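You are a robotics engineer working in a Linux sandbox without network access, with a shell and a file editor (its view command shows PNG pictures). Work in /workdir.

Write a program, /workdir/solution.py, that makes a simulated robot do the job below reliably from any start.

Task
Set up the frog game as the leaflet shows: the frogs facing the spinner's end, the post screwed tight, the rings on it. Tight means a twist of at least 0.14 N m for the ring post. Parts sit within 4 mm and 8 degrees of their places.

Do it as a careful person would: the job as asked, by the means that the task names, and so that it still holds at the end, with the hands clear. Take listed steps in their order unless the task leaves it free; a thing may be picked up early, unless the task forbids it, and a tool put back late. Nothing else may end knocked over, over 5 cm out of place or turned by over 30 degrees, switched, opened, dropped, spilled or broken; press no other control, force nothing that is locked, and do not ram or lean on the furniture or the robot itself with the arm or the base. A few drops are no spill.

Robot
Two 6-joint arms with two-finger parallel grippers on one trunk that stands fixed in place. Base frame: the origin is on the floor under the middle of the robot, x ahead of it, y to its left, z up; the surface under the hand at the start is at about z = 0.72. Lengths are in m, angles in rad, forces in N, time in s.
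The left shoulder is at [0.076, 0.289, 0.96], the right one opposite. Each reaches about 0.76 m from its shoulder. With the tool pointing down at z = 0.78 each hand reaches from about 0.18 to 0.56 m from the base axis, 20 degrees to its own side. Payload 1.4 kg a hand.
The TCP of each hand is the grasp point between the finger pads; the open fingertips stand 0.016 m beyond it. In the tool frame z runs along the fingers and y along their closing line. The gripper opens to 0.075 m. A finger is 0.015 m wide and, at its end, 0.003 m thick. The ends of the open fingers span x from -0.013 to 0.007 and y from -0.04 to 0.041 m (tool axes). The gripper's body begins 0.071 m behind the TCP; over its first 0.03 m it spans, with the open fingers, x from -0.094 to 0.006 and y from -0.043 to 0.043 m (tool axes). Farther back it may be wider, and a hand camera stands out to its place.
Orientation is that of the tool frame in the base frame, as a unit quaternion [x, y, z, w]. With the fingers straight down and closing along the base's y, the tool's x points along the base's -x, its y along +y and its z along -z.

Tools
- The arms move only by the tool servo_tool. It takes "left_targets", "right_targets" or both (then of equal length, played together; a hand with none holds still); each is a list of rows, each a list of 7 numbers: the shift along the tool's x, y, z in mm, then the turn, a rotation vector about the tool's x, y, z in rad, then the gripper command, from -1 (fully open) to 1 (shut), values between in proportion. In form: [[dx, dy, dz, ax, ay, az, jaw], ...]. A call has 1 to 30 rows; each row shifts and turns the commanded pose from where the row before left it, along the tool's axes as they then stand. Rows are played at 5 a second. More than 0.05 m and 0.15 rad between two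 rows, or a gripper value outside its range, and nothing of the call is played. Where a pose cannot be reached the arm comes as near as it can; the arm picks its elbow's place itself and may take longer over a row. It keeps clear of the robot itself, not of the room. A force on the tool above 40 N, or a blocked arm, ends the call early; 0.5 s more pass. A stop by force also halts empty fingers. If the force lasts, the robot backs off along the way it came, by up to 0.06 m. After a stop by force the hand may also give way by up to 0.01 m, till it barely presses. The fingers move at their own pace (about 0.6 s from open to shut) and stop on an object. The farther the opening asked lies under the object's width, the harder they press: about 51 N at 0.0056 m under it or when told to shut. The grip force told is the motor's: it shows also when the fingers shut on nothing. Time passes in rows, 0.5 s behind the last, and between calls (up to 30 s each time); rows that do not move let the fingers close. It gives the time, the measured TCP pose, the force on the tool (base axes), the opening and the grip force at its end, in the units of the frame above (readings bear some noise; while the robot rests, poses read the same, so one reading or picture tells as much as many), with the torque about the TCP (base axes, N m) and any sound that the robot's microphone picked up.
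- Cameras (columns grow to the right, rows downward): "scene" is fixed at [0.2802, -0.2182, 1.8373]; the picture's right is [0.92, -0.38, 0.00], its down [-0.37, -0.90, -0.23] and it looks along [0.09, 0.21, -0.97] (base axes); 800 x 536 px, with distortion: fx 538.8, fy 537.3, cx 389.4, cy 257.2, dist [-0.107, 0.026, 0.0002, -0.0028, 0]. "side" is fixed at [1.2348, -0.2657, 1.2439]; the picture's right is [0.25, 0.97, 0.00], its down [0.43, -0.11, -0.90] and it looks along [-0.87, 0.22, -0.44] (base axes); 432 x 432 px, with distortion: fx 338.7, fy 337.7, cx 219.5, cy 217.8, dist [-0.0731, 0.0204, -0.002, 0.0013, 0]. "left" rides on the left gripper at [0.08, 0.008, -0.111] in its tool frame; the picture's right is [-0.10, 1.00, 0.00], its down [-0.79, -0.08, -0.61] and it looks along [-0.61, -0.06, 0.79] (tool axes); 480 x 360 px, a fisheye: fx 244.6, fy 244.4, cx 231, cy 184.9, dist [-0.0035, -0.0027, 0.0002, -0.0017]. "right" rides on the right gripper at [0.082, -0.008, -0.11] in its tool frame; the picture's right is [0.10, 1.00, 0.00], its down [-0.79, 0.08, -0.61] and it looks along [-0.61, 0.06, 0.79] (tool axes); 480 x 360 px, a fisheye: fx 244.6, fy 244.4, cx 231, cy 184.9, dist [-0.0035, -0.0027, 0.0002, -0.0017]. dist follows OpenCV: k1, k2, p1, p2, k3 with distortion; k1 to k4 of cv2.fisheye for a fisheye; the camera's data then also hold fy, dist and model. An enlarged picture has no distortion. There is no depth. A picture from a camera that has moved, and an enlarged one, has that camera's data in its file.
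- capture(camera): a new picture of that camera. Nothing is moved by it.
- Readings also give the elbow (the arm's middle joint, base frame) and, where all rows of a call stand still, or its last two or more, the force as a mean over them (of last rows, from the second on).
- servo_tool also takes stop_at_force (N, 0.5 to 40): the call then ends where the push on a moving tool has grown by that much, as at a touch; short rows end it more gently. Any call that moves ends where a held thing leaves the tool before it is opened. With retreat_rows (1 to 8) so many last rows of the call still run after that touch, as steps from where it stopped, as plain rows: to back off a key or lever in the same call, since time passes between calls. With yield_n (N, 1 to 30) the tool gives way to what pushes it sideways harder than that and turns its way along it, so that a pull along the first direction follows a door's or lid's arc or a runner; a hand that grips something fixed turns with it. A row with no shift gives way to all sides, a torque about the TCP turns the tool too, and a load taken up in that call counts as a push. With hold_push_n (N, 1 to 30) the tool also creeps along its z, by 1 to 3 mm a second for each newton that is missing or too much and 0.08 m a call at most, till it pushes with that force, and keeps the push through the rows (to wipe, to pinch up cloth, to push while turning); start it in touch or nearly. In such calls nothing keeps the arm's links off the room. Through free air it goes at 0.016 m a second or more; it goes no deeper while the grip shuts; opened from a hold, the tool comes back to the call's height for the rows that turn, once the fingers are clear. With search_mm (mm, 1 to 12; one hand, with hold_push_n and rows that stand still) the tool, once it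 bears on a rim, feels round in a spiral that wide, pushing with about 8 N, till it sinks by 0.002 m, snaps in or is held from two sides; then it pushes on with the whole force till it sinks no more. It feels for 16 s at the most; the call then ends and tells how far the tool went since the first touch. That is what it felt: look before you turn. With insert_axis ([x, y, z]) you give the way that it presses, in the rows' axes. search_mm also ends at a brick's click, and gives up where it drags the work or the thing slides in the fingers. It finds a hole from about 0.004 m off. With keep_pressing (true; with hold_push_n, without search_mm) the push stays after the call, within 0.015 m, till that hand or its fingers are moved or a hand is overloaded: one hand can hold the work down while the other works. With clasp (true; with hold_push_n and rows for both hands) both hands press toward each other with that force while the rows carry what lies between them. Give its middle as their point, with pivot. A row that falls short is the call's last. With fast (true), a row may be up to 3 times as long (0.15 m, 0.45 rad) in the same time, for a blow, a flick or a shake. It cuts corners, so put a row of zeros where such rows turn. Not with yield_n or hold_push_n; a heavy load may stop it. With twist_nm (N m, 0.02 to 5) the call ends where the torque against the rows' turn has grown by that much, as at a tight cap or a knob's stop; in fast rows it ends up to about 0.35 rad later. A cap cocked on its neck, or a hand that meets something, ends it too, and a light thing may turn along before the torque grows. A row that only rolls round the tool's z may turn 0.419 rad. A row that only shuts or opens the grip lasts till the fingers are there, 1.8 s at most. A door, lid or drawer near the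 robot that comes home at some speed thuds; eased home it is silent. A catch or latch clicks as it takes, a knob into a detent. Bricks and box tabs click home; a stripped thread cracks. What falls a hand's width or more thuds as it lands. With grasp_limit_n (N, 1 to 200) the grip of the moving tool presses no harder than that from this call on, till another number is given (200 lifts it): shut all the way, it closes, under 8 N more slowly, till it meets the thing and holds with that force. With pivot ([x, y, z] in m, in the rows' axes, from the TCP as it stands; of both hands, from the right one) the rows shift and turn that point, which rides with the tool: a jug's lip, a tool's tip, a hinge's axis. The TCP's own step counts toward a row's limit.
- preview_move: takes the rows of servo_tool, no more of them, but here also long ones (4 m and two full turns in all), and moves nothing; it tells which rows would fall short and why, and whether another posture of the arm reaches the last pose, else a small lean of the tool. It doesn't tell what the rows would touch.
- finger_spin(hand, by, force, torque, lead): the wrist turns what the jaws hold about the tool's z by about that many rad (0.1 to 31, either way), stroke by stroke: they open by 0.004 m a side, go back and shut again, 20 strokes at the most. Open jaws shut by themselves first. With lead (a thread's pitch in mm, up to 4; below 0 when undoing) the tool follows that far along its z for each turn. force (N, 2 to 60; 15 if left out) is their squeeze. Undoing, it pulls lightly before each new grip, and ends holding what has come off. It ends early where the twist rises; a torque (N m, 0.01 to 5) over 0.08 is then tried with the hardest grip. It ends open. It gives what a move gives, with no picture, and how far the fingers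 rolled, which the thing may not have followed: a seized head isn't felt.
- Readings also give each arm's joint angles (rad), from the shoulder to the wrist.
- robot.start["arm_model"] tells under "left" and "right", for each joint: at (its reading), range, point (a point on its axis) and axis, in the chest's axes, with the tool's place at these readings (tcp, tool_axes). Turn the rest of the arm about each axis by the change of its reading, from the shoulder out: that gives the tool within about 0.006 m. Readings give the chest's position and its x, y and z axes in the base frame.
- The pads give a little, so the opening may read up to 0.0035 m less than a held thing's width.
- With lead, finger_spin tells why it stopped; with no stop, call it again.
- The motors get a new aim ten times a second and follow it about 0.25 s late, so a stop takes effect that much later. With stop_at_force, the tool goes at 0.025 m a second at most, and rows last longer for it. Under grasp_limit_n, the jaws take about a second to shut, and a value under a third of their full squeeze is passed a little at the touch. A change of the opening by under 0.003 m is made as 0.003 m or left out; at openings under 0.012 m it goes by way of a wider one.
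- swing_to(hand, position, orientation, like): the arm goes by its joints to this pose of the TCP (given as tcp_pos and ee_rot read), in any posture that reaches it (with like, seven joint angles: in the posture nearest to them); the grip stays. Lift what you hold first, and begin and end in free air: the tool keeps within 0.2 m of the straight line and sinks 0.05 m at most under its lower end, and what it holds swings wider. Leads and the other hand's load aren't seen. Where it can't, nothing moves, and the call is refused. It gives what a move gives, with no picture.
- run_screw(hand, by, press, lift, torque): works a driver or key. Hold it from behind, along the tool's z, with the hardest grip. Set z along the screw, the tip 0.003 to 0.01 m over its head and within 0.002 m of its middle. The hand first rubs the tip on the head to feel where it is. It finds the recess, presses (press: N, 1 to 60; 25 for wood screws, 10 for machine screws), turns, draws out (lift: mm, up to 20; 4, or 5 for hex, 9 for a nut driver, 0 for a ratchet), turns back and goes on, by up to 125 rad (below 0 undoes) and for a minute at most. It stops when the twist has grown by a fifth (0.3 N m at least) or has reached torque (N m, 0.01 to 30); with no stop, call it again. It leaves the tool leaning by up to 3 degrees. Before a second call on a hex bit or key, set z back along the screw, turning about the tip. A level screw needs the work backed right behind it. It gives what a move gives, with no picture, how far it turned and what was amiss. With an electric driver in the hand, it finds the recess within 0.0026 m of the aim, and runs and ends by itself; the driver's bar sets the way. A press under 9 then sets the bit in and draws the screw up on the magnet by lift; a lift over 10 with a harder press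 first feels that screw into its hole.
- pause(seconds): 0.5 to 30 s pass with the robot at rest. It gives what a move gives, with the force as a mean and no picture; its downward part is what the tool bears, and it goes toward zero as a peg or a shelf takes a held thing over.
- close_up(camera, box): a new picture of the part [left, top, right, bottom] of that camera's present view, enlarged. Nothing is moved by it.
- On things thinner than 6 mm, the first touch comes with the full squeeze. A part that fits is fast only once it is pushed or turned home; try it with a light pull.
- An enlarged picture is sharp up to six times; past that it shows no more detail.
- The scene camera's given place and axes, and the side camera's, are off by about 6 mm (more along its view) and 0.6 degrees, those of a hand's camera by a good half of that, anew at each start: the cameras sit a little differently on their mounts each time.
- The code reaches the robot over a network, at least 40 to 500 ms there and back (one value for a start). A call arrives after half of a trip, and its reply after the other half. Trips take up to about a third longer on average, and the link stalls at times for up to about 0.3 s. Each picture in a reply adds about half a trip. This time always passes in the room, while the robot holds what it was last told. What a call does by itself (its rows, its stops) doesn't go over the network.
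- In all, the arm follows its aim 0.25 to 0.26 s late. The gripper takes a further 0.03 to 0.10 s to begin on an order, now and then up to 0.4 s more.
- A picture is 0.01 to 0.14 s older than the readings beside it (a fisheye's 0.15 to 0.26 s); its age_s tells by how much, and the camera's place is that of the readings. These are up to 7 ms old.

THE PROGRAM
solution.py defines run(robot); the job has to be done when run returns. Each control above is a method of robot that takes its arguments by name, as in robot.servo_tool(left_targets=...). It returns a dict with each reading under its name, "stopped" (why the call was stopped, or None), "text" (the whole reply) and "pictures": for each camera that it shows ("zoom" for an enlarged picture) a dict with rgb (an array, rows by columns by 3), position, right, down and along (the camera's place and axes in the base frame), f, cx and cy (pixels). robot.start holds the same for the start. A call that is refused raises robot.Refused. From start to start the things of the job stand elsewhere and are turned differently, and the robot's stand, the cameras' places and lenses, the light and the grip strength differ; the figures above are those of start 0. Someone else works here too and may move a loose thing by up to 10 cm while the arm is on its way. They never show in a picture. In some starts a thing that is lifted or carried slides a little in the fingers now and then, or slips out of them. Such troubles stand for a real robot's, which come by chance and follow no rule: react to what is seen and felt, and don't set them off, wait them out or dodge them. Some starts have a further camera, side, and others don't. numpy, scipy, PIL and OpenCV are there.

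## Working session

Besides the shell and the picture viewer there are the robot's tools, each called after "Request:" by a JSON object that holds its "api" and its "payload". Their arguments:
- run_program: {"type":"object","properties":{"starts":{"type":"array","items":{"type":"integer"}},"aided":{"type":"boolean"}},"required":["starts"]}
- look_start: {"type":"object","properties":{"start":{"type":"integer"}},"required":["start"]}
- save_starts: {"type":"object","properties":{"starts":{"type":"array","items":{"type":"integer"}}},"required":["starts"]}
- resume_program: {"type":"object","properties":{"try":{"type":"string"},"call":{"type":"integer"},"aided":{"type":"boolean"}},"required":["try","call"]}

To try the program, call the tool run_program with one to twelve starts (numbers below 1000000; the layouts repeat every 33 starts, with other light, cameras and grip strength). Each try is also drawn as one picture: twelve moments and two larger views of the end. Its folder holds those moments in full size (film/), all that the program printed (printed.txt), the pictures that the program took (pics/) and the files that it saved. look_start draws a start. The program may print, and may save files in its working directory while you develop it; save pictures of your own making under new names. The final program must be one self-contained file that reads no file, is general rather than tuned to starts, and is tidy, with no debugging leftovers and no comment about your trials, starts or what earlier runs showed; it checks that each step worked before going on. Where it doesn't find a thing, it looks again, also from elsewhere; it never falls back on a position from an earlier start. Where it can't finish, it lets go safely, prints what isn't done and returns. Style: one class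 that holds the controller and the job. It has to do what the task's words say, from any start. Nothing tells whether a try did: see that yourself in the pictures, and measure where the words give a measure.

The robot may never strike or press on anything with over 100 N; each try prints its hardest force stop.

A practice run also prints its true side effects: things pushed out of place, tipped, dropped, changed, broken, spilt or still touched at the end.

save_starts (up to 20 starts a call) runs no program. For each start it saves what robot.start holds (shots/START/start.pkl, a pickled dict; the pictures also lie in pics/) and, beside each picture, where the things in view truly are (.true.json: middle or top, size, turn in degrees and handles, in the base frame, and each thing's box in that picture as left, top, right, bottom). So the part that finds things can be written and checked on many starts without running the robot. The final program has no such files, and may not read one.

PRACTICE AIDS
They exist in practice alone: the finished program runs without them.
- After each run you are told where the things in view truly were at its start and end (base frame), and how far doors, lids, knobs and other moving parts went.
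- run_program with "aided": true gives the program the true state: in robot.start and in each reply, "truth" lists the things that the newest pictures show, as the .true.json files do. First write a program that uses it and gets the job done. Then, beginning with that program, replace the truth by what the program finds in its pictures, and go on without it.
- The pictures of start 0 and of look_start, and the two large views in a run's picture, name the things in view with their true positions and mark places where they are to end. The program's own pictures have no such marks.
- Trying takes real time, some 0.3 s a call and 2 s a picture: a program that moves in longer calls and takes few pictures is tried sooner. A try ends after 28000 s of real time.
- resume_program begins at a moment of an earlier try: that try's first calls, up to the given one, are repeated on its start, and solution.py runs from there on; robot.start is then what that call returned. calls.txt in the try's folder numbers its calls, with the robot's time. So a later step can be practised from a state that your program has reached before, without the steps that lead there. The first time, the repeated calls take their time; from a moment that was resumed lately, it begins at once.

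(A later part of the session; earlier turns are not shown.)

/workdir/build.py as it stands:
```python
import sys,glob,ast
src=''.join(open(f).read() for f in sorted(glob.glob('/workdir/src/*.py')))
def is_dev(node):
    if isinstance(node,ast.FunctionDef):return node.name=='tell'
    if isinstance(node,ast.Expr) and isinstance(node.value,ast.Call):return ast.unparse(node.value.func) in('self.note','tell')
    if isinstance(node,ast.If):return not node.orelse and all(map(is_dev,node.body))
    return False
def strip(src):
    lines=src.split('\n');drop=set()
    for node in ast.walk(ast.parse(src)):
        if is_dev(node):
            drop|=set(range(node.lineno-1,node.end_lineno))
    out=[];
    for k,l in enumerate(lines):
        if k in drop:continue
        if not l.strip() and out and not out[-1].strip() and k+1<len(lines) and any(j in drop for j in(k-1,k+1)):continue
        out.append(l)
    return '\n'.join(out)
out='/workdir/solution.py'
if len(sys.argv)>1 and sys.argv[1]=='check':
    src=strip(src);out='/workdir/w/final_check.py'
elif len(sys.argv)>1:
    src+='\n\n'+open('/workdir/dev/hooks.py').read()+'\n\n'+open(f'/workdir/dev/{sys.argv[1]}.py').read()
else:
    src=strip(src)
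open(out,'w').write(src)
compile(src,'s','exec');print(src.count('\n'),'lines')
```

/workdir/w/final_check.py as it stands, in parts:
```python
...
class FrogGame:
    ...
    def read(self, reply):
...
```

```bash
cd /workdir; python3 build.py check; python3 w/lint.py; awk 'length>120' w/final_check.py; wc -l w/final_check.py; ls src; grep -n "def screw_on" -A95 src/*.py | cut -c1-170
```

```text
2517 lines
never called __init__
write-only attrs []
undefined set()
self attrs {'reply', 'guard', 'things', 'home', 'mat', 'kinds', 'deck', 'arms', 'plate', 'robot', 'in_vain', 'lenses', 'tray', 'scene'}
2517 w/final_check.py
a_geom.py
b_parts.py
c_vision.py
d_arm.py
e_kinds.py
f_control.py
g_look.py
h_handle.py
i_job.py
src/h_handle.py:639:    def screw_on(self, step):
src/h_handle.py-640-        """Screws the post, which stands on its stud, down and then tight; gives whether it got tight."""
src/h_handle.py-641-        post = step.part
src/h_handle.py-642-        arm = self.holder() or self.grasp_post(post, step.grips, STROKE)
src/h_handle.py-643-        post.placed = True
src/h_handle.py-644-        self.run_down(arm, step.twists)
src/h_handle.py-645-        self.let_go(arm, step.base.T @ step.place)
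src/h_handle.py-646-        for _ in range(3):
src/h_handle.py-647-            self.find_turn(arm, post)
src/h_handle.py-648-            arm = self.grasp_post(post, np.flatnonzero(post.kind.widths == POST_FOOT * MM), 0.12)
src/h_handle.py-649-            tight = self.tighten(arm, np.median(step.twists[:8]) + TIGHT)
src/h_handle.py-650-            self.let_go(arm, post.T)
src/h_handle.py-651-            if tight:
src/h_handle.py-652-                return True
src/h_handle.py-653-        return False
src/h_handle.py-654-
src/h_handle.py-655-    def lower_ring(self, arm, step):
src/h_handle.py-656-        """Takes the held ring, which is on the post, as far down as there is room for the hand."""
src/h_handle.py-657-        goal = step.base.T @ step.place
src/h_handle.py-658-        heights = np.arange(0, (step.seat - step.place)[2, 3], -2 * MM)
src/h_handle.py-659-        tools = np.array([shift(z=z) @ goal @ inverse(arm.grip) for z in heights])
src/h_handle.py-660-        costs = self.rate(arm, tools, np.full(len(tools), arm.held_width + LET_GO), 0.0, self.maps())
src/h_handle.py-661-        lowest = max(np.argmax(np.r_[costs, np.inf] > costs[0] + 1.5) - 1, 0)
src/h_handle.py-662-        self.note('ring', down=heights[lowest] / MM, left=(heights[lowest] - heights[-1]) / MM)
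src/h_handle.py-663-        self.press(arm, (shift(z=heights[lowest]) @ goal, np.zeros(6), 2 + lowest // 3))
src/h_handle.py-664-
src/h_handle.py-665-    def inspect(self, arm, thing, step):
src/h_handle.py-666-        """Looks whether a part that was let go sits at its place; else notes where it is, or that it is lost."""
src/h_handle.py-667-        kind, spins, eyes = thing.kind, thing.kind.name == 'spinner', []
src/h_handle.py-668-        corners, skin = apply(thing.T, kind.model.corners), apply(thing.T, kind.skin)
src/h_handle.py-669-        for again in range(3):
src/h_handle.py-670-            if again or spins or kind.face.any():
src/h_handle.py-671-                self.go_and_see(skin, 0.21, [arm], [thing], eyes, thing.T[:3, :3] @ kind.face)
src/h_handle.py-672-            view = self.shoot(arm, np.r_[corners, around(thing.T[:3, 3], 0.06)])
src/h_handle.py-673-            eyes.append(view.camera[:3, 3])
src/h_handle.py-674-            seen, screens = self.see_base(arm, view, step.base), self.screens(arm, [thing])
src/h_handle.py-675-            seat = (step.base.T if seen is None else seen) @ step.seat
src/h_handle.py-676-            seats = [seat @ S for S in turns(X, 24)[:6 if spins else 1]]
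src/h_handle.py-677-            home = max((refine(view, kind.model, T, T, in_frame(spread((1.5, 1.5, 0.8), (0.5, 0.5, 1)), T), screens)
src/h_handle.py-678-                        for T in seats), key=lambda fit: fit.support)
src/h_handle.py-679-            guesses = [shift(z=share * step.depth) @ home.T for share in (0.5, 1)]
src/h_handle.py-680-            guesses += [pose(seat[:3, :3] @ (0, y, -0.011)) @ home.T for y in (-0.013, 0.013) if spins]
src/h_handle.py-681-            other = max((hunt(view, kind.model, [T], 0.01, spread(3, 4), screens, level=False) for T in guesses),
src/h_handle.py-682-                        key=lambda fit: fit.support)
src/h_handle.py-683-            fit = other if other.support > home.support + 0.04 else home
src/h_handle.py-684-            off = np.abs(apply(fit.T, kind.feet) - apply(seat, kind.feet)).max(0)
src/h_handle.py-685-            astray = off[2] > 0.55 * step.depth or off[:2].max() > 6 * MM
src/h_handle.py-686-            self.note('inspect', view, kind.model, home, screens, off=gap(seat, home.T) / ([MM] * 3 + [DEG] * 3))
src/h_handle.py-687-            self.note('  other', view, kind.model, other, screens, off=gap(seat, other.T) / ([MM] * 3 + [DEG] * 3), z=off / MM, astray=astray)
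src/h_handle.py-688-            if fit.support > KNOWN + 0.1 * (not again) and not astray:
src/h_handle.py-689-                return True
src/h_handle.py-690-            if fit.support > KNOWN and again and not self.overlaps(kind, fit.T, [thing]):
src/h_handle.py-691-                thing.T = fit.T
src/h_handle.py-692-                return False
src/h_handle.py-693-        thing.lost = True
src/h_handle.py-694-        return False
```

```bash
cd /workdir; sed -n 545,640p src/h_handle.py | cut -c1-170; grep -n "POST_FOOT" src/*.py | cut -c1-200; cat w/an69.py; grep -n "'post'" -B1 -A16 src/e_kinds.py | cut -c1-170 | head -90
```

```text
            tell('home')
            if not within(min(0.4 * depth, 4 * MM)):
                self.jiggle(arm, goal, 2.5, (1.3, 1.3))
                tell('jiggled')
            if within(max(0.42 * depth, 3.2 * MM)):
                return True
        self.relax(arm)
        self.glide(arm, shift(z=depth + 0.01) @ goal @ inverse(arm.grip), speed=0.3)
        return False

    def lower(self, arm, step):
        """Lowers the held part straight onto its pegs, stud or forks, and stirs it till it sinks."""
        kind = arm.held.kind
        mouth, force, stir = LOWERINGS[kind.name]
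        mouth, stir = mouth * MM, np.array(stir) * min(0.85 + 0.15 * step.tries, 1.6)
        goal = step.base.T @ step.place
        self.travel(arm, shift(z=mouth + 0.012) @ goal @ inverse(arm.grip))
        goal = self.aim_at(arm, step, lambda place: shift(z=mouth + 0.004) @ place)

        def height():
            return apply(inverse(goal) @ self.tool(arm) @ arm.grip, kind.middle)[2] - kind.middle[2]

        def tell(tag):
            self.note(f'{tag:8}', off=gap(goal, self.tool(arm) @ arm.grip) / ([MM] * 3 + [DEG] * 3))
        tell('over')
        self.press(arm, (goal @ shift(z=mouth - 0.005), np.zeros(6), 4),
                   (goal @ shift(z=mouth / 3), wrench(-force / 2 * Z), 3))
        tell('landed')
        if height() > 0.55 * mouth:
            self.jiggle(arm, goal @ shift(z=0.7 * mouth), force, stir)
            tell('jiggled')
        self.press(arm, (goal, wrench(-1.5 * force * Z), 3))
        tell('home')
        home = height() < 0.5 * mouth
        if not home:
            self.relax(arm)
            self.glide(arm, shift(z=mouth + 0.01) @ goal @ inverse(arm.grip), speed=0.3)
        return home

    # ------------------------------------------------------------ screwing

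    def run_down(self, arm, twists):
        """Turns the held post clockwise by its shaft till it sits and the fingers slip; notes each stroke's twist."""
        seat = upright(self.tool(arm) @ arm.grip)
        angles, opening, rest = np.arange(-22, 23) * 0.1, arm.held_width + LET_GO, np.zeros(6)
        tools = np.array([seat @ spin(-Z * angle) @ inverse(arm.grip) for angle in angles])
        costs = self.rate(arm, tools, np.full(len(tools), opening), 0.005, self.maps())
        stops = np.r_[angles[0], angles[(costs > max(2, costs[22] + 1)) | np.isinf(costs)], angles[-1]]
        last = max(stops[stops > 0].min() - 0.1, 0.5)
        first = max(stops[stops < 0].max() + 0.1, last - 2.4)
        angle, total, slips, least = 0.0, 0.0, 0, 0 if twists else 15
        while True:
            self.press(arm, (seat @ spin(-Z * angle), wrench(-2 * Z), 2),
                       (seat @ spin(-Z * last), rest, int((last - angle) / 0.14) + 1))
            twists.append(arm.twist)
            total, angle = total + last - angle, first
            slips += total > least and arm.twist > np.median(twists[:8]) + SNUG
            self.note('stroke', total=total, M=arm.twist, first=first, last=last)
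            if slips > 1 or total > least + 9:
                return
            self.jaws(arm, opening)
            self.press(arm, *[(seat @ spin(-Z * first), rest, rows) for rows in (int((last - first) / 0.14) + 1, 1)])
            self.learn(arm)
            self.jaws(arm, 0.0)

    def grasp_post(self, post, grips, sweep):
        """Takes the post on its stud by one of these grips, with room to turn by sweep; gives the arm."""
        for _ in range(4):
            places, maps = [post.T @ spin(-Z * angle) for angle in np.linspace(0, sweep, 3)], self.maps([post])
            costs = np.array([self.rate_places(arm, post.kind, places, HOVER, maps, grips).max(0) + arm.parked
                              + (2 * post.kind.costs + post.wear[arm.hand])[grips] for arm in self.arms])
            side, index = np.unravel_index(np.argmin(costs), costs.shape)
            if np.isfinite(costs.min()) and self.grasp(self.arms[side], post, grips[index]):
                return self.arms[side]
        raise RuntimeError('the post could not be taken on its stud')

    def find_turn(self, arm, post):
        """Sees how the foot of the post is turned."""
        view = self.shoot(arm, around(apply(post.T, post.kind.model.corners), 0.01))
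        fit = hunt(view, post.kind.model, turned(post.T, range(0, 60, 10)), 0.008, spread(2, (0.5, 0.5, 10)),
                   self.screens(arm, [post]), 10)
        self.note('turn', view, post.kind.model, fit, yaw=np.degrees(heading(fit.T)) % 60)
        post.T = pose(post.T[:3, 3], upright(fit.T)[:3, :3])

    def tighten(self, arm, twist):
        """Turns the post, held by its foot, in small steps till this twist is felt; gives whether it was."""
        seat = self.tool(arm) @ arm.grip
        for angle in np.arange(1, 11) * 0.02:
            self.press(arm, (seat @ spin(-Z * angle), np.zeros(6), 1))
            self.note('tighten', angle=angle, M=arm.twist, w=arm.width / MM)
            if arm.twist > twist:
                return True
        return False

    def screw_on(self, step):
        """Screws the post, which stands on its stud, down and then tight; gives whether it got tight."""
src/e_kinds.py:4:POST_FOOT = 25.6  # the mean width of the post's six-sided foot in mm
src/e_kinds.py:183:                     for g in grips((0, 0, 0), S[:3, 0], POST_FOOT, (*range(-34, 3, 6), 33, 39, 45, 51),
src/h_handle.py:648:            arm = self.grasp_post(post, np.flatnonzero(post.kind.widths == POST_FOOT * MM), 0.12)
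import sys,glob,time;sys.path.insert(0,'/workdir/w')
from ck import *
f=sorted(glob.glob('/workdir/runs/*_start36/ck_*_7_*.pkl')+glob.glob('/workdir/runs/*_start3/ck_*_7_*.pkl'))[-1];print(f)
S,g=load(f,'soldev')
from soldev import *
post=[t for t in g.things if t.kind.name=='post'][0];k=post.kind
for t in g.things:
    if t.T[0,3]<0.36:print(t.kind.name,(t.T[:3,3]*1e3).round())
print([ (a.offsets.round(3),gap(np.eye(4),a.base).round(3)) for a in g.arms])
grips=np.flatnonzero(k.widths==POST_FOOT*MM);T0=pose(post.T[:3,3])
rng=np.random.default_rng(0)
for n in range(8):
  row=[]
  if n:
    for a in g.arms:a.offsets=rng.normal(0,1,6)*[0.005,0.01,0.005,0.05,0.03,0.05];a.base=shift(x=0.013+n*0.005)
  for yaw in range(0,60,6):
    post.T=T0@spin(Z*yaw*DEG)
    places, maps = [post.T @ spin(-Z * angle) for angle in np.linspace(0, 0.12, 3)], g.maps([post])
    c=np.array([g.rate_places(arm,k,places,HOVER,maps,grips).max(0) for arm in g.arms])
    row.append('%d/%d'%tuple(np.isfinite(c).sum(1)))
  print(row)
176-                  turns(Z, 24)),
177:        make_kind('post', post_shape(), 'steel',
178-                  [g for S in turns(Z, 24)[:12]
179-                   for z, cost, spare, depth in ((26, 0, 16, 12.5), (48, 0, 16, 12.5), (26, ROUGH, 9, 14.3))
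180-                   for g in grips((0, 0, z), S[:3, 0], 12, range(-140, 141, 10), cost=cost, spare=spare, depth=depth)]
181-                  + [g for S in turns(Z, 24) for g in grips((0, 0, 31.5), Z, 63, [0], S[:3, 0], cost=2.5, depth=12.5)]
182-                  + [g for S, cost in zip(turns(Z, 36), (3, 4.2, 4.7, 4.9, 4.7, 4.2) * 3)
183-                     for g in grips((0, 0, 0), S[:3, 0], POST_FOOT, (*range(-34, 3, 6), 33, 39, 45, 51),
184-                                    floor=5, cost=cost, spare=8)],
185-                  turns(Z, 6), [at(0, 0, 13.6) @ spin(Y * 97.5 * DEG), np.eye(4)], floors=[2.5],
186-                  leans=[angle * Y for angle in range(52, 89, 6)]),
187-        make_kind('deck', deck_shape(), 'green', grips((0, -48, 11), X, 45, tilts)),
188-        make_kind('tray', tray_shape(), 'wood',
189-                  [g for x in (-116, 116) for y in (-48, 0, 48) for g in grips((x, y, 26), X, 8, tilts)]
190-                  + [g for x in (-66, 0, 66) for g in grips((x, -96, 26), Y, 8, tilts)], rests=[shift(z=2 * MM)]),
191-        make_kind('stand', stand_shape(), 'pale'),
192-        make_kind('rack', shape(rack_pieces()), 'pale'),
193-        make_kind('full rack', shape(rack_pieces() + [p for row in RACKED for p in board_pieces(*row, 6)]), 'pale'),
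--
201-DECK = at(0, 0, 91)
202:SMALL_PARTS = ('post', 'large frog', 'small frog', 'spinner', 'ring')
203-
204-# The leaflet's steps: the part, what it goes on, and its place there.
205-STEPS = ([('divider', 'tray', at(x, 0, 8, 90)) for x in (-32, 32)]
206-         + [('leg', 'tray', at(x, y, 8)) for x, y in CORNERS]
207:         + [('post', 'tray', at(*STUD)), ('deck', 'tray', DECK), ('large frog', 'deck', at(0, 36, 0))]
208-         + [('small frog', 'deck', at(x, 40, 0)) for x in (-60, 60)]
209-         + [('spinner', 'deck', at(0, -48, 18.4)), ('back board', 'deck', at(0, 85, 0))]
210-         + [('side board', 'deck', at(x, 0, 0, 90)) for x in (-103, 103)]
211-         + [('ring', 'tray', at(*STUD + Z * (13.4 + 9 * k))) for k in range(4)])
212-
213-STROKE = 1.0               # the least turn in rad that a grip on the post's shaft has to allow
214-SNUG, TIGHT = 0.055, 0.38  # N m over the twist that is felt while the post runs free
215-REGRIP, EASY = 2.5, 3.8    # the cost of setting a part down for a new grip, and that of a step that needs no help
216-HOVER = 35 * MM            # how far a hand rises over a grip
217-LET_GO = 10 * MM           # how much the jaws open to let go
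218-STANDOFF = shift(z=-0.17)  # where a hand stands before or after a handover
219-
220-# How a part enters its socket: the depth and half of its foot in mm, its lean along x and y and its skew in degrees.
221-ENTRIES = {'divider': (28, (91, 3), (1.6, 20), 0.7), 'back board': (20, (85, 3), (1.8, 20), 0.7),
222-           'side board': (12, (65, 3), (2.2, 20), 0.9), 'leg': (28, (9, 9), (9, 8), 0),
223-           'large frog': (6, (22, 25), (4, 3), 0), 'small frog': (6, (15, 17), (6, 4), 0)}
--
225-# How a part is lowered: the height in mm at which it meets its mate, the push in N, and the stir along x and y.
226:LOWERINGS = {'post': (11, 1.3, (1.3, 1.3)), 'deck': (15, 1.6, (1.6, 1.6)), 'spinner': (19, 0.7, (0.9, 0.4)),
227-             'ring': (16, 0.7, (0.7, 0.7))}
228-
229-
230-# ---------------------------------------------------------------- heights over the table
231-
232-CELL = 2 * MM
233-MAP_LOW, MAP_SIZE = np.array([0.0, -0.8]), np.array([500, 800])
234-BERTHS = (2 * MM, 5 * MM, 11 * MM)
235-
236-
237-def relief(model, T):
238-    """The top of a model at T: the first map cell under it and the heights from there on."""
239-    corners = apply(T, model.corners)
240-    first = np.clip(((corners[:, :2].min(0) - MAP_LOW) / CELL).astype(int) - 1, 0, MAP_SIZE - 1)
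241-    last = np.clip(((corners[:, :2].max(0) - MAP_LOW) / CELL).astype(int) + 2, first + 1, MAP_SIZE)
242-    grid = np.stack(np.meshgrid(*map(np.arange, first, last), indexing='ij'), -1)
```

```bash
cd /workdir; python3 build.py; python3 -c "import ast;ast.parse(open('solution.py').read())"; cmp solution.py w/final_check.py && echo same; diff solution.py old/final_069.py | cut -c1-150; cp solution.py old/final_070.py; cp -r src old/src_070; time python3 -c "import solution"
```

```text
2517 lines
same
888,890c888,889
< def make_kind(name, model, stuff, holds=(), symmetry=(np.eye(4),), rests=None, falls=(), floors=(), leans=()):
<     """A kind of part. It may be set down in its rests; once it has fallen, it may also lie turned by one of falls
<     or, propped on something, by one of leans.
---
> def make_kind(name, model, stuff, holds=(), symmetry=(np.eye(4),), rests=None, falls=(), floors=()):
>     """A kind of part. It may be set down in its rests; once it has fallen, it may also lie turned by one of falls.
908,909c907,908
<                   falls=falls, leans=[lying(model, lean) for lean in leans], skin=skin, feet=feet,
<                   face=Y * (name in BOARDS), radius=np.linalg.norm((model.corners - middle)[:, :2], axis=1).max(),
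---
>                   falls=falls, skin=skin, feet=feet, face=Y * (name in BOARDS),
>                   radius=np.linalg.norm((model.corners - middle)[:, :2], axis=1).max(),
918,920c917,919
< def resting(kind, T, floor=TABLE, view=None, leans=()):
<     """The pose near T in which a part rests or leans on a level floor; with a view, on the same line of sight."""
<     rests = [*kind.rests, *kind.falls, *leans]
---
> def resting(kind, T, floor=TABLE, view=None):
>     """The pose near T in which a part rests on a level floor; with a view, on the same line of sight."""
>     rests = kind.rests + kind.falls
995c994
<                   + [g for S, cost in zip(turns(Z, 36), (3, 4.2, 4.7, 4.9, 4.7, 4.2) * 3)
---
>                   + [g for S, cost in zip(turns(Z, 12), (3, 4.9) * 3)
998,999c997
<                   turns(Z, 6), [at(0, 0, 13.6) @ spin(Y * 97.5 * DEG), np.eye(4)], floors=[2.5],
<                   leans=[angle * Y for angle in range(52, 89, 6)]),
---
>                   turns(Z, 6), [at(0, 0, 13.6) @ spin(Y * 97.5 * DEG), np.eye(4)], floors=[2.5]),
1485,1486c1483
<                         poses = kind.rests + (kind.falls + kind.leans) * thing.fallen
<                         fit = self.fit_on_table(view, kind, poses, ray, screens)
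---
>                         fit = self.fit_on_table(view, kind, kind.rests + kind.falls * thing.fallen, ray, screens)
1492,1493c1489
<                     thing.T = resting(thing.kind, fit.T, view=view, leans=thing.kind.leans * thing.fallen)
<                     thing.lost = False
---
>                     thing.T, thing.lost = resting(thing.kind, fit.T, view=view), False
2274c2270
<             arm = self.grasp_post(post, np.flatnonzero(post.kind.widths == POST_FOOT * MM), 0.12)
---
>             arm = self.grasp_post(post, np.flatnonzero(post.kind.widths == POST_FOOT * MM), 0.2)
real	0m0.529s
user	0m0.667s
sys	0m0.057s
```

Request:
{"api": "run_program", "payload": {"starts": [71,72,73,74,75,76,77,78,79,80]}}

```text
start 71: the program ran to its end; ended at 1190 s after 607 calls; force stops 0; side effects: none; picture: runs/070_start71/film.png
truly, at the start (base frame, m): green game deck middle [0.56, 0.436, 0.76], turned -93.0 degrees; blue lane divider middle [0.571, -0.006, 0.748], turned 5.0 degrees; red side board middle [0.578, -0.081, 0.763], turned 5.0 degrees; blue lane divider middle [0.575, -0.043, 0.748], turned 5.0 degrees; red side board middle [0.581, -0.119, 0.763], turned 5.0 degrees; yellow back board middle [0.585, -0.157, 0.783], turned 5.0 degrees; game leg middle [0.373, 0.498, 0.77], turned -83.0 degrees; game leg middle [0.379, 0.446, 0.77], turned -83.0 degrees; game leg middle [0.386, 0.395, 0.77], turned -83.0 degrees; game leg middle [0.392, 0.343, 0.77], turned -83.0 degrees; large brass frog middle [0.434, -0.2, 0.749], turned 140.0 degrees; small brass frog middle [0.347, -0.316, 0.742], turned 122.0 degrees; small brass frog middle [0.411, -0.305, 0.742], turned -144.0 degrees; paddle spinner middle [0.519, -0.272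, 0.73], turned 117.0 degrees; brass throwing ring middle [0.345, -0.019, 0.724], turned -176.0 degrees; brass throwing ring middle [0.4, -0.107, 0.724], turned -82.0 degrees
truly, at the end (base frame, m): green game deck middle [0.482, 0.152, 0.823], turned -98.0 degrees; blue lane divider middle [0.487, 0.183, 0.752], turned -8.0 degrees; red side board middle [0.496, 0.254, 0.85], turned -8.0 degrees; blue lane divider middle [0.478, 0.12, 0.752], turned -8.0 degrees; red side board middle [0.467, 0.05, 0.85], turned -8.0 degrees; yellow back board middle [0.567, 0.141, 0.87], turned 82.0 degrees; game leg middle [0.415, 0.265, 0.775], turned 82.0 degrees; game leg middle [0.551, 0.038, 0.775], turned -98.0 degrees; game leg middle [0.386, 0.061, 0.775], turned -98.0 degrees; game leg middle [0.579, 0.242, 0.775], turned -98.0 degrees; large brass frog middle [0.518, 0.148, 0.842], turned -97.0 degrees; small brass frog middle [0.514, 0.088, 0.835], turned -98.0 degrees; small brass frog middle [0.53, 0.207, 0.835], turned -97.0 degrees; paddle spinner middle [0.435, 0.159, 0.832], turned -98.0 degrees; brass throwing ring middle [0.344, 0.085, 0.775], turned -156.0 degrees; brass throwing ring middle [0.345, 0.084, 0.766], turned -50.0 degrees

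start 72: the program ran to its end; ended at 1084 s after 563 calls; force stops 0; side effects: none; picture: runs/070_start72/film.png
truly, at the start (base frame, m): green game deck middle [0.549, 0.32, 0.76], turned -96.0 degrees; blue lane divider middle [0.614, -0.192, 0.748], turned -20.0 degrees; red side board middle [0.589, -0.264, 0.763], turned -20.0 degrees; blue lane divider middle [0.602, -0.228, 0.748], turned -20.0 degrees; red side board middle [0.576, -0.299, 0.763], turned -20.0 degrees; yellow back board middle [0.563, -0.335, 0.783], turned -20.0 degrees; game leg middle [0.388, 0.37, 0.77], turned -90.0 degrees; game leg middle [0.387, 0.318, 0.77], turned -90.0 degrees; game leg middle [0.387, 0.266, 0.77], turned -90.0 degrees; game leg middle [0.386, 0.214, 0.77], turned -90.0 degrees; large brass frog middle [0.358, -0.167, 0.749], turned -111.0 degrees; small brass frog middle [0.675, -0.05, 0.742], turned -72.0 degrees; small brass frog middle [0.316, -0.088, 0.742], turned -98.0 degrees; paddle spinner middle [0.362, -0.335, 0.73], turned -115.0 degrees; brass throwing ring middle [0.552, -0.45, 0.724], turned 99.0 degrees; brass throwing ring middle [0.333, -0.231, 0.724], turned -101.0 degrees
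truly, at the end (base frame, m): green game deck middle [0.498, 0.008, 0.823], turned -94.0 degrees; blue lane divider middle [0.495, -0.024, 0.752], turned -4.0 degrees; red side board middle [0.491, -0.095, 0.85], turned -4.0 degrees; blue lane divider middle [0.5, 0.039, 0.752], turned -4.0 degrees; red side board middle [0.504, 0.111, 0.85], turned -4.0 degrees; yellow back board middle [0.583, 0.003, 0.87], turned 86.0 degrees; game leg middle [0.408, -0.089, 0.775], turned -94.0 degrees; game leg middle [0.423, 0.117, 0.775], turned 86.0 degrees; game leg middle [0.574, -0.101, 0.775], turned 176.0 degrees; game leg middle [0.588, 0.105, 0.775], turned -94.0 degrees; large brass frog middle [0.534, 0.006, 0.842], turned -93.0 degrees; small brass frog middle [0.541, 0.066, 0.835], turned -94.0 degrees; small brass frog middle [0.534, -0.054, 0.835], turned -94.0 degrees; paddle spinner middle [0.451, 0.012, 0.832], turned -94.0 degrees; brass throwing ring middle [0.364, -0.069, 0.775], turned 105.0 degrees; brass throwing ring middle [0.365, -0.069, 0.748], turned -81.0 degrees

start 73: the program ran to its end; ended at 1323 s after 649 calls; force stops 0; side effects: none; picture: runs/070_start73/film.png
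truly, at the start (base frame, m): green game deck middle [0.532, 0.475, 0.76], turned -95.0 degrees; blue lane divider middle [0.606, -0.028, 0.748], turned 3.0 degrees; red side board middle [0.609, -0.104, 0.763], turned 3.0 degrees; blue lane divider middle [0.608, -0.066, 0.748], turned 3.0 degrees; red side board middle [0.611, -0.142, 0.763], turned 3.0 degrees; yellow back board middle [0.613, -0.18, 0.783], turned 3.0 degrees; game leg middle [0.372, 0.518, 0.77], turned -89.0 degrees; game leg middle [0.372, 0.466, 0.77], turned -89.0 degrees; game leg middle [0.373, 0.414, 0.77], turned -89.0 degrees; game leg middle [0.373, 0.362, 0.77], turned -89.0 degrees; large brass frog middle [0.382, -0.033, 0.749], turned -131.0 degrees; small brass frog middle [0.459, -0.25, 0.742], turned 21.0 degrees; small brass frog middle [0.394, -0.17, 0.742], turned -29.0 degrees; paddle spinner middle [0.575, -0.262, 0.73], turned 8.0 degrees; brass throwing ring middle [0.399, -0.107, 0.724], turned -111.0 degrees; brass throwing ring middle [0.394, -0.254, 0.724], turned -123.0 degrees
truly, at the end (base frame, m): green game deck middle [0.483, 0.15, 0.823], turned -97.0 degrees; blue lane divider middle [0.487, 0.182, 0.752], turned -8.0 degrees; red side board middle [0.495, 0.253, 0.85], turned -7.0 degrees; blue lane divider middle [0.48, 0.119, 0.752], turned -7.0 degrees; red side board middle [0.469, 0.048, 0.85], turned -7.0 degrees; yellow back board middle [0.567, 0.14, 0.87], turned 83.0 degrees; game leg middle [0.553, 0.038, 0.775], turned -97.0 degrees; game leg middle [0.579, 0.242, 0.775], turned -97.0 degrees; game leg middle [0.414, 0.263, 0.775], turned -97.0 degrees; game leg middle [0.388, 0.059, 0.775], turned -97.0 degrees; large brass frog middle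 [0.519, 0.146, 0.842], turned -97.0 degrees; small brass frog middle [0.514, 0.086, 0.835], turned -98.0 degrees; small brass frog middle [0.53, 0.205, 0.835], turned -97.0 degrees; paddle spinner middle [0.434, 0.155, 0.832], turned 83.0 degrees; brass throwing ring middle [0.347, 0.083, 0.775], turned 115.0 degrees; brass throwing ring middle [0.346, 0.082, 0.757], turned -65.0 degrees

start 74: the program ran to its end; ended at 1217 s after 598 calls; force stops 0; side effects: none; picture: runs/070_start74/film.png
truly, at the start (base frame, m): green game deck middle [0.495, 0.414, 0.76], turned -101.0 degrees; blue lane divider middle [0.484, -0.061, 0.748], turned 4.0 degrees; red side board middle [0.49, -0.137, 0.763], turned 4.0 degrees; blue lane divider middle [0.487, -0.099, 0.748], turned 4.0 degrees; red side board middle [0.492, -0.175, 0.763], turned 4.0 degrees; yellow back board middle [0.495, -0.213, 0.783], turned 4.0 degrees; game leg middle [0.329, 0.481, 0.77], turned -87.0 degrees; game leg middle [0.332, 0.429, 0.77], turned -87.0 degrees; game leg middle [0.334, 0.377, 0.77], turned -87.0 degrees; game leg middle [0.337, 0.325, 0.77], turned -87.0 degrees; large brass frog middle [0.358, -0.268, 0.749], turned -66.0 degrees; small brass frog middle [0.437, -0.305, 0.742], turned 81.0 degrees; small brass frog middle [0.361, -0.165, 0.742], turned -161.0 degrees; paddle spinner middle [0.284, -0.32, 0.73], turned -77.0 degrees; brass throwing ring middle [0.27, 0.207, 0.724], turned 18.0 degrees; brass throwing ring middle [0.334, -0.072, 0.724], turned -114.0 degrees
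truly, at the end (base frame, m): green game deck middle [0.453, 0.1, 0.823], turned -90.0 degrees; blue lane divider middle [0.454, 0.132, 0.752], turned 0.0 degrees; red side board middle [0.453, 0.203, 0.85], turned 0.0 degrees; blue lane divider middle [0.454, 0.067, 0.752], turned 0.0 degrees; red side board middle [0.452, -0.004, 0.85], turned 0.0 degrees; yellow back board middle [0.538, 0.099, 0.87], turned 90.0 degrees; game leg middle [0.537, -0.004, 0.775], turned 180.0 degrees; game leg middle [0.537, 0.202, 0.775], turned 180.0 degrees; game leg middle [0.371, 0.203, 0.775], turned 90.0 degrees; game leg middle [0.371, -0.003, 0.775], turned -90.0 degrees; large brass frog middle [0.489, 0.099, 0.842], turned -90.0 degrees; small brass frog middle [0.494, 0.039, 0.835], turned -90.0 degrees; small brass frog middle [0.494, 0.16, 0.835], turned -90.0 degrees; paddle spinner middle [0.406, 0.101, 0.832], turned -90.0 degrees; brass throwing ring middle [0.326, 0.015, 0.766], turned -47.0 degrees; brass throwing ring middle [0.326, 0.014, 0.748], turned 79.0 degrees

start 75: the program ran to its end; ended at 1095 s after 583 calls; force stops 0; side effects: none; picture: runs/070_start75/film.png
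truly, at the start (base frame, m): green game deck middle [0.49, 0.29, 0.76], turned -80.0 degrees; blue lane divider middle [0.568, -0.201, 0.748], turned -10.0 degrees; red side board middle [0.555, -0.276, 0.763], turned -10.0 degrees; blue lane divider middle [0.562, -0.239, 0.748], turned -10.0 degrees; red side board middle [0.548, -0.314, 0.763], turned -10.0 degrees; yellow back board middle [0.542, -0.351, 0.783], turned -10.0 degrees; game leg middle [0.28, 0.35, 0.77], turned -90.0 degrees; game leg middle [0.28, 0.298, 0.77], turned -90.0 degrees; game leg middle [0.28, 0.246, 0.77], turned -90.0 degrees; game leg middle [0.28, 0.194, 0.77], turned -90.0 degrees; large brass frog middle [0.609, -0.108, 0.749], turned -70.0 degrees; small brass frog middle [0.375, -0.294, 0.742], turned 119.0 degrees; small brass frog middle [0.296, -0.326, 0.742], turned 72.0 degrees; paddle spinner middle [0.341, -0.221, 0.73], turned 139.0 degrees; brass throwing ring middle [0.427, -0.168, 0.724], turned -126.0 degrees; brass throwing ring middle [0.56, -0.431, 0.724], turned 6.0 degrees
truly, at the end (base frame, m): green game deck middle [0.453, 0.0, 0.823], turned -90.0 degrees; blue lane divider middle [0.454, -0.032, 0.752], turned 0.0 degrees; red side board middle [0.452, -0.103, 0.85], turned 0.0 degrees; blue lane divider middle [0.454, 0.032, 0.752], turned 0.0 degrees; red side board middle [0.453, 0.103, 0.85], turned 0.0 degrees; yellow back board middle [0.539, -0.001, 0.87], turned 90.0 degrees; game leg middle [0.371, -0.103, 0.775], turned 90.0 degrees; game leg middle [0.372, 0.103, 0.775], turned 180.0 degrees; game leg middle [0.537, -0.103, 0.775], turned 180.0 degrees; game leg middle [0.538, 0.103, 0.775], turned 0.0 degrees; large brass frog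 middle [0.49, 0.0, 0.842], turned -90.0 degrees; small brass frog middle [0.493, -0.06, 0.835], turned -90.0 degrees; small brass frog middle [0.493, 0.06, 0.835], turned -90.0 degrees; paddle spinner middle [0.405, 0.0, 0.832], turned 90.0 degrees; brass throwing ring middle [0.326, -0.086, 0.757], turned 90.0 degrees; brass throwing ring middle [0.327, -0.085, 0.775], turned -94.0 degrees

start 76: the program ran to its end; ended at 1068 s after 558 calls; force stops 0; side effects: none; picture: runs/070_start76/film.png
truly, at the start (base frame, m): green game deck middle [0.542, 0.307, 0.76], turned -90.0 degrees; blue lane divider middle [0.574, -0.104, 0.748], turned 0.0 degrees; red side board middle [0.574, -0.18, 0.763], turned 0.0 degrees; blue lane divider middle [0.574, -0.142, 0.748], turned 0.0 degrees; red side board middle [0.574, -0.218, 0.763], turned 0.0 degrees; yellow back board middle [0.575, -0.256, 0.783], turned 0.0 degrees; game leg middle [0.391, 0.366, 0.77], turned -86.0 degrees; game leg middle [0.395, 0.314, 0.77], turned -86.0 degrees; game leg middle [0.399, 0.262, 0.77], turned -86.0 degrees; game leg middle [0.402, 0.21, 0.77], turned -86.0 degrees; large brass frog middle [0.343, -0.375, 0.749], turned 124.0 degrees; small brass frog middle [0.386, -0.213, 0.742], turned -119.0 degrees; small brass frog middle [0.471, -0.36, 0.742], turned -55.0 degrees; paddle spinner middle [0.471, -0.192, 0.73], turned -122.0 degrees; brass throwing ring middle [0.339, -0.117, 0.724], turned -129.0 degrees; brass throwing ring middle [0.325, 0.057, 0.724], turned 88.0 degrees
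truly, at the end (base frame, m): green game deck middle [0.475, 0.048, 0.823], turned -91.0 degrees; blue lane divider middle [0.474, 0.016, 0.752], turned -1.0 degrees; red side board middle [0.472, -0.055, 0.85], turned -1.0 degrees; blue lane divider middle [0.475, 0.08, 0.752], turned -1.0 degrees; red side board middle [0.478, 0.15, 0.85], turned -1.0 degrees; yellow back board middle [0.56, 0.046, 0.87], turned 89.0 degrees; game leg middle [0.394, 0.153, 0.775], turned 89.0 degrees; game leg middle [0.39, -0.053, 0.775], turned 179.0 degrees; game leg middle [0.56, 0.149, 0.775], turned -91.0 degrees; game leg middle [0.556, -0.057, 0.775], turned -91.0 degrees; large brass frog middle [0.511, 0.047, 0.842], turned -92.0 degrees; small brass frog middle [0.517, 0.107, 0.835], turned -91.0 degrees; small brass frog middle [0.513, -0.014, 0.835], turned -92.0 degrees; paddle spinner middle [0.426, 0.049, 0.832], turned -91.0 degrees; brass throwing ring middle [0.345, -0.034, 0.748], turned 77.0 degrees; brass throwing ring middle [0.345, -0.034, 0.757], turned 77.0 degrees

start 77: the program ran to its end; ended at 1067 s after 556 calls; force stops 0; side effects: none; picture: runs/070_start77/film.png
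truly, at the start (base frame, m): green game deck middle [0.576, 0.27, 0.76], turned -99.0 degrees; blue lane divider middle [0.665, -0.193, 0.748], turned 17.0 degrees; red side board middle [0.687, -0.266, 0.763], turned 17.0 degrees; blue lane divider middle [0.676, -0.23, 0.748], turned 17.0 degrees; red side board middle [0.698, -0.302, 0.763], turned 17.0 degrees; yellow back board middle [0.709, -0.339, 0.783], turned 17.0 degrees; game leg middle [0.388, 0.377, 0.77], turned -79.0 degrees; game leg middle [0.398, 0.326, 0.77], turned -79.0 degrees; game leg middle [0.408, 0.275, 0.77], turned -79.0 degrees; game leg middle [0.417, 0.224, 0.77], turned -79.0 degrees; large brass frog middle [0.433, -0.199, 0.749], turned 167.0 degrees; small brass frog middle [0.378, -0.396, 0.742], turned -102.0 degrees; small brass frog middle [0.546, -0.374, 0.742], turned -158.0 degrees; paddle spinner middle [0.614, -0.46, 0.73], turned -149.0 degrees; brass throwing ring middle [0.466, -0.266, 0.724], turned -6.0 degrees; brass throwing ring middle [0.43, -0.329, 0.724], turned -168.0 degrees
truly, at the end (base frame, m): green game deck middle [0.523, -0.026, 0.823], turned -97.0 degrees; blue lane divider middle [0.528, 0.007, 0.752], turned -7.0 degrees; red side board middle [0.535, 0.076, 0.85], turned -7.0 degrees; blue lane divider middle [0.52, -0.057, 0.752], turned -7.0 degrees; red side board middle [0.51, -0.128, 0.85], turned -7.0 degrees; yellow back board middle [0.608, -0.036, 0.87], turned 83.0 degrees; game leg middle [0.595, -0.137, 0.775], turned 173.0 degrees; game leg middle [0.454, 0.087, 0.775], turned -97.0 degrees; game leg middle [0.43, -0.118, 0.775], turned -97.0 degrees; game leg middle [0.619, 0.067, 0.775], turned -97.0 degrees; large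 brass frog middle [0.56, -0.03, 0.842], turned -97.0 degrees; small brass frog middle [0.556, -0.09, 0.835], turned -97.0 degrees; small brass frog middle [0.571, 0.029, 0.835], turned -98.0 degrees; paddle spinner middle [0.475, -0.022, 0.832], turned -97.0 degrees; brass throwing ring middle [0.387, -0.095, 0.757], turned -40.0 degrees; brass throwing ring middle [0.387, -0.094, 0.748], turned -171.0 degrees

start 78: the program ran to its end; ended at 1092 s after 560 calls; force stops 0; side effects: none; picture: runs/070_start78/film.png
truly, at the start (base frame, m): green game deck middle [0.489, 0.43, 0.76], turned -90.0 degrees; blue lane divider middle [0.515, -0.096, 0.748], turned -4.0 degrees; red side board middle [0.509, -0.172, 0.763], turned -4.0 degrees; blue lane divider middle [0.512, -0.134, 0.748], turned -4.0 degrees; red side board middle [0.507, -0.21, 0.763], turned -4.0 degrees; yellow back board middle [0.504, -0.248, 0.783], turned -4.0 degrees; game leg middle [0.34, 0.415, 0.77], turned -102.0 degrees; game leg middle [0.329, 0.364, 0.77], turned -102.0 degrees; game leg middle [0.318, 0.313, 0.77], turned -102.0 degrees; game leg middle [0.307, 0.262, 0.77], turned -102.0 degrees; large brass frog middle [0.308, -0.08, 0.749], turned 145.0 degrees; small brass frog middle [0.381, -0.115, 0.742], turned 177.0 degrees; small brass frog middle [0.269, 0.064, 0.742], turned -95.0 degrees; paddle spinner middle [0.66, -0.32, 0.73], turned -84.0 degrees; brass throwing ring middle [0.295, -0.159, 0.724], turned 3.0 degrees; brass throwing ring middle [0.313, -0.263, 0.724], turned 100.0 degrees
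truly, at the end (base frame, m): green game deck middle [0.453, 0.101, 0.823], turned -90.0 degrees; blue lane divider middle [0.453, 0.068, 0.752], turned 0.0 degrees; red side board middle [0.454, 0.204, 0.85], turned 0.0 degrees; blue lane divider middle [0.454, 0.132, 0.752], turned 0.0 degrees; red side board middle [0.452, -0.002, 0.85], turned 0.0 degrees; yellow back board middle [0.536, 0.101, 0.87], turned 90.0 degrees; game leg middle [0.538, 0.203, 0.775], turned -90.0 degrees; game leg middle [0.537, -0.003, 0.775], turned 180.0 degrees; game leg middle [0.371, -0.002, 0.775], turned 180.0 degrees; game leg middle [0.372, 0.204, 0.775], turned 180.0 degrees; large brass frog middle [0.489, 0.101, 0.842], turned -90.0 degrees; small brass frog middle [0.493, 0.161, 0.835], turned -90.0 degrees; small brass frog middle [0.494, 0.041, 0.835], turned -90.0 degrees; paddle spinner middle [0.405, 0.101, 0.832], turned -90.0 degrees; brass throwing ring middle [0.325, 0.016, 0.757], turned -143.0 degrees; brass throwing ring middle [0.326, 0.017, 0.748], turned -25.0 degrees

start 79: the program ran to its end; ended at 1106 s after 573 calls; force stops 0; side effects: none; picture: runs/070_start79/film.png
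truly, at the start (base frame, m): green game deck middle [0.475, 0.466, 0.76], turned -84.0 degrees; blue lane divider middle [0.635, 0.018, 0.748], turned -17.0 degrees; red side board middle [0.612, -0.055, 0.763], turned -17.0 degrees; blue lane divider middle [0.624, -0.019, 0.748], turned -17.0 degrees; red side board middle [0.601, -0.091, 0.763], turned -17.0 degrees; yellow back board middle [0.59, -0.127, 0.783], turned -17.0 degrees; game leg middle [0.314, 0.537, 0.77], turned -89.0 degrees; game leg middle [0.315, 0.485, 0.77], turned -89.0 degrees; game leg middle [0.316, 0.433, 0.77], turned -89.0 degrees; game leg middle [0.317, 0.381, 0.77], turned -89.0 degrees; large brass frog middle [0.384, -0.174, 0.749], turned -95.0 degrees; small brass frog middle [0.391, -0.269, 0.742], turned 101.0 degrees; small brass frog middle [0.29, -0.079, 0.742], turned -1.0 degrees; paddle spinner middle [0.458, -0.225, 0.73], turned -43.0 degrees; brass throwing ring middle [0.34, -0.027, 0.724], turned -114.0 degrees; brass throwing ring middle [0.311, 0.039, 0.724], turned -147.0 degrees
truly, at the end (base frame, m): green game deck middle [0.454, 0.201, 0.823], turned -90.0 degrees; blue lane divider middle [0.454, 0.232, 0.752], turned 0.0 degrees; red side board middle [0.454, 0.303, 0.85], turned 0.0 degrees; blue lane divider middle [0.454, 0.168, 0.752], turned 0.0 degrees; red side board middle [0.453, 0.097, 0.85], turned 0.0 degrees; yellow back board middle [0.539, 0.2, 0.87], turned 90.0 degrees; game leg middle [0.372, 0.303, 0.775], turned -90.0 degrees; game leg middle [0.538, 0.097, 0.775], turned 180.0 degrees; game leg middle [0.538, 0.303, 0.775], turned 180.0 degrees; game leg middle [0.372, 0.097, 0.775], turned 90.0 degrees; large brass frog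 middle [0.489, 0.201, 0.842], turned -90.0 degrees; small brass frog middle [0.493, 0.141, 0.835], turned -90.0 degrees; small brass frog middle [0.493, 0.261, 0.835], turned -90.0 degrees; paddle spinner middle [0.405, 0.2, 0.832], turned -89.0 degrees; brass throwing ring middle [0.326, 0.115, 0.757], turned 95.0 degrees; brass throwing ring middle [0.327, 0.116, 0.775], turned 57.0 degrees

start 80: the program ran to its end; ended at 1301 s after 612 calls; force stops 0; side effects: none; picture: runs/070_start80/film.png
truly, at the start (base frame, m): green game deck middle [0.616, 0.357, 0.76], turned -88.0 degrees; blue lane divider middle [0.673, -0.121, 0.748], turned 7.0 degrees; red side board middle [0.682, -0.196, 0.763], turned 7.0 degrees; blue lane divider middle [0.677, -0.159, 0.748], turned 7.0 degrees; red side board middle [0.687, -0.234, 0.763], turned 7.0 degrees; yellow back board middle [0.691, -0.272, 0.783], turned 7.0 degrees; game leg middle [0.451, 0.379, 0.77], turned -102.0 degrees; game leg middle [0.441, 0.328, 0.77], turned -102.0 degrees; game leg middle [0.43, 0.277, 0.77], turned -102.0 degrees; game leg middle [0.42, 0.226, 0.77], turned -102.0 degrees; large brass frog middle [0.454, -0.137, 0.749], turned 89.0 degrees; small brass frog middle [0.557, -0.407, 0.742], turned 150.0 degrees; small brass frog middle [0.392, -0.373, 0.742], turned 19.0 degrees; paddle spinner middle [0.456, -0.273, 0.73], turned 9.0 degrees; brass throwing ring middle [0.533, -0.17, 0.724], turned -101.0 degrees; brass throwing ring middle [0.379, -0.122, 0.724], turned -160.0 degrees
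truly, at the end (base frame, m): green game deck middle [0.527, 0.03, 0.823], turned -93.0 degrees; blue lane divider middle [0.525, -0.003, 0.752], turned -3.0 degrees; red side board middle [0.522, -0.073, 0.85], turned -3.0 degrees; blue lane divider middle [0.529, 0.062, 0.752], turned -3.0 degrees; red side board middle [0.533, 0.132, 0.85], turned -3.0 degrees; yellow back board middle [0.611, 0.025, 0.87], turned 87.0 degrees; game leg middle [0.45, 0.137, 0.775], turned -93.0 degrees; game leg middle [0.439, -0.069, 0.775], turned -93.0 degrees; game leg middle [0.615, 0.129, 0.775], turned -93.0 degrees; game leg middle [0.605, -0.077, 0.775], turned 177.0 degrees; large brass frog middle [0.563, 0.028, 0.842], turned -93.0 degrees; small brass frog middle [0.564, -0.032, 0.835], turned -94.0 degrees; small brass frog middle [0.57, 0.088, 0.835], turned -93.0 degrees; paddle spinner middle [0.478, 0.031, 0.832], turned 87.0 degrees; brass throwing ring middle [0.395, -0.049, 0.775], turned -115.0 degrees; brass throwing ring middle [0.395, -0.05, 0.748], turned 57.0 degrees
```

```bash
cd /workdir; for s in 71 72 73 74 75 76 77 78 79 80; do echo "== $s: $(wc -c < runs/070_start$s/printed.txt) $(cat runs/070_start$s/printed.txt)"; done; ls runs/070_start71 runs/070_start71/film; head -5 runs/070_start71/calls.txt | cut -c1-200; cmp solution.py old/final_070.py && echo same
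```

```text
== 71: 0 
== 72: 0 
== 73: 0 
== 74: 0 
== 75: 0 
== 76: 0 
== 77: 0 
== 78: 0 
== 79: 0 
== 80: 0 
runs/070_start71:
calls.txt
film
film.png
pics
printed.txt
solution.py

runs/070_start71/film:
00_0s.png
01_46s.png
02_88s.png
03_130s.png
04_182s.png
05_255s.png
06_407s.png
07_570s.png
08_749s.png
09_877s.png
10_1033s.png
11_1190s.png
1 8.7 s servo_tool
2 12.7 s servo_tool
3 12.9 s close_up
4 13.8 s close_up
5 15.2 s close_up
same
```

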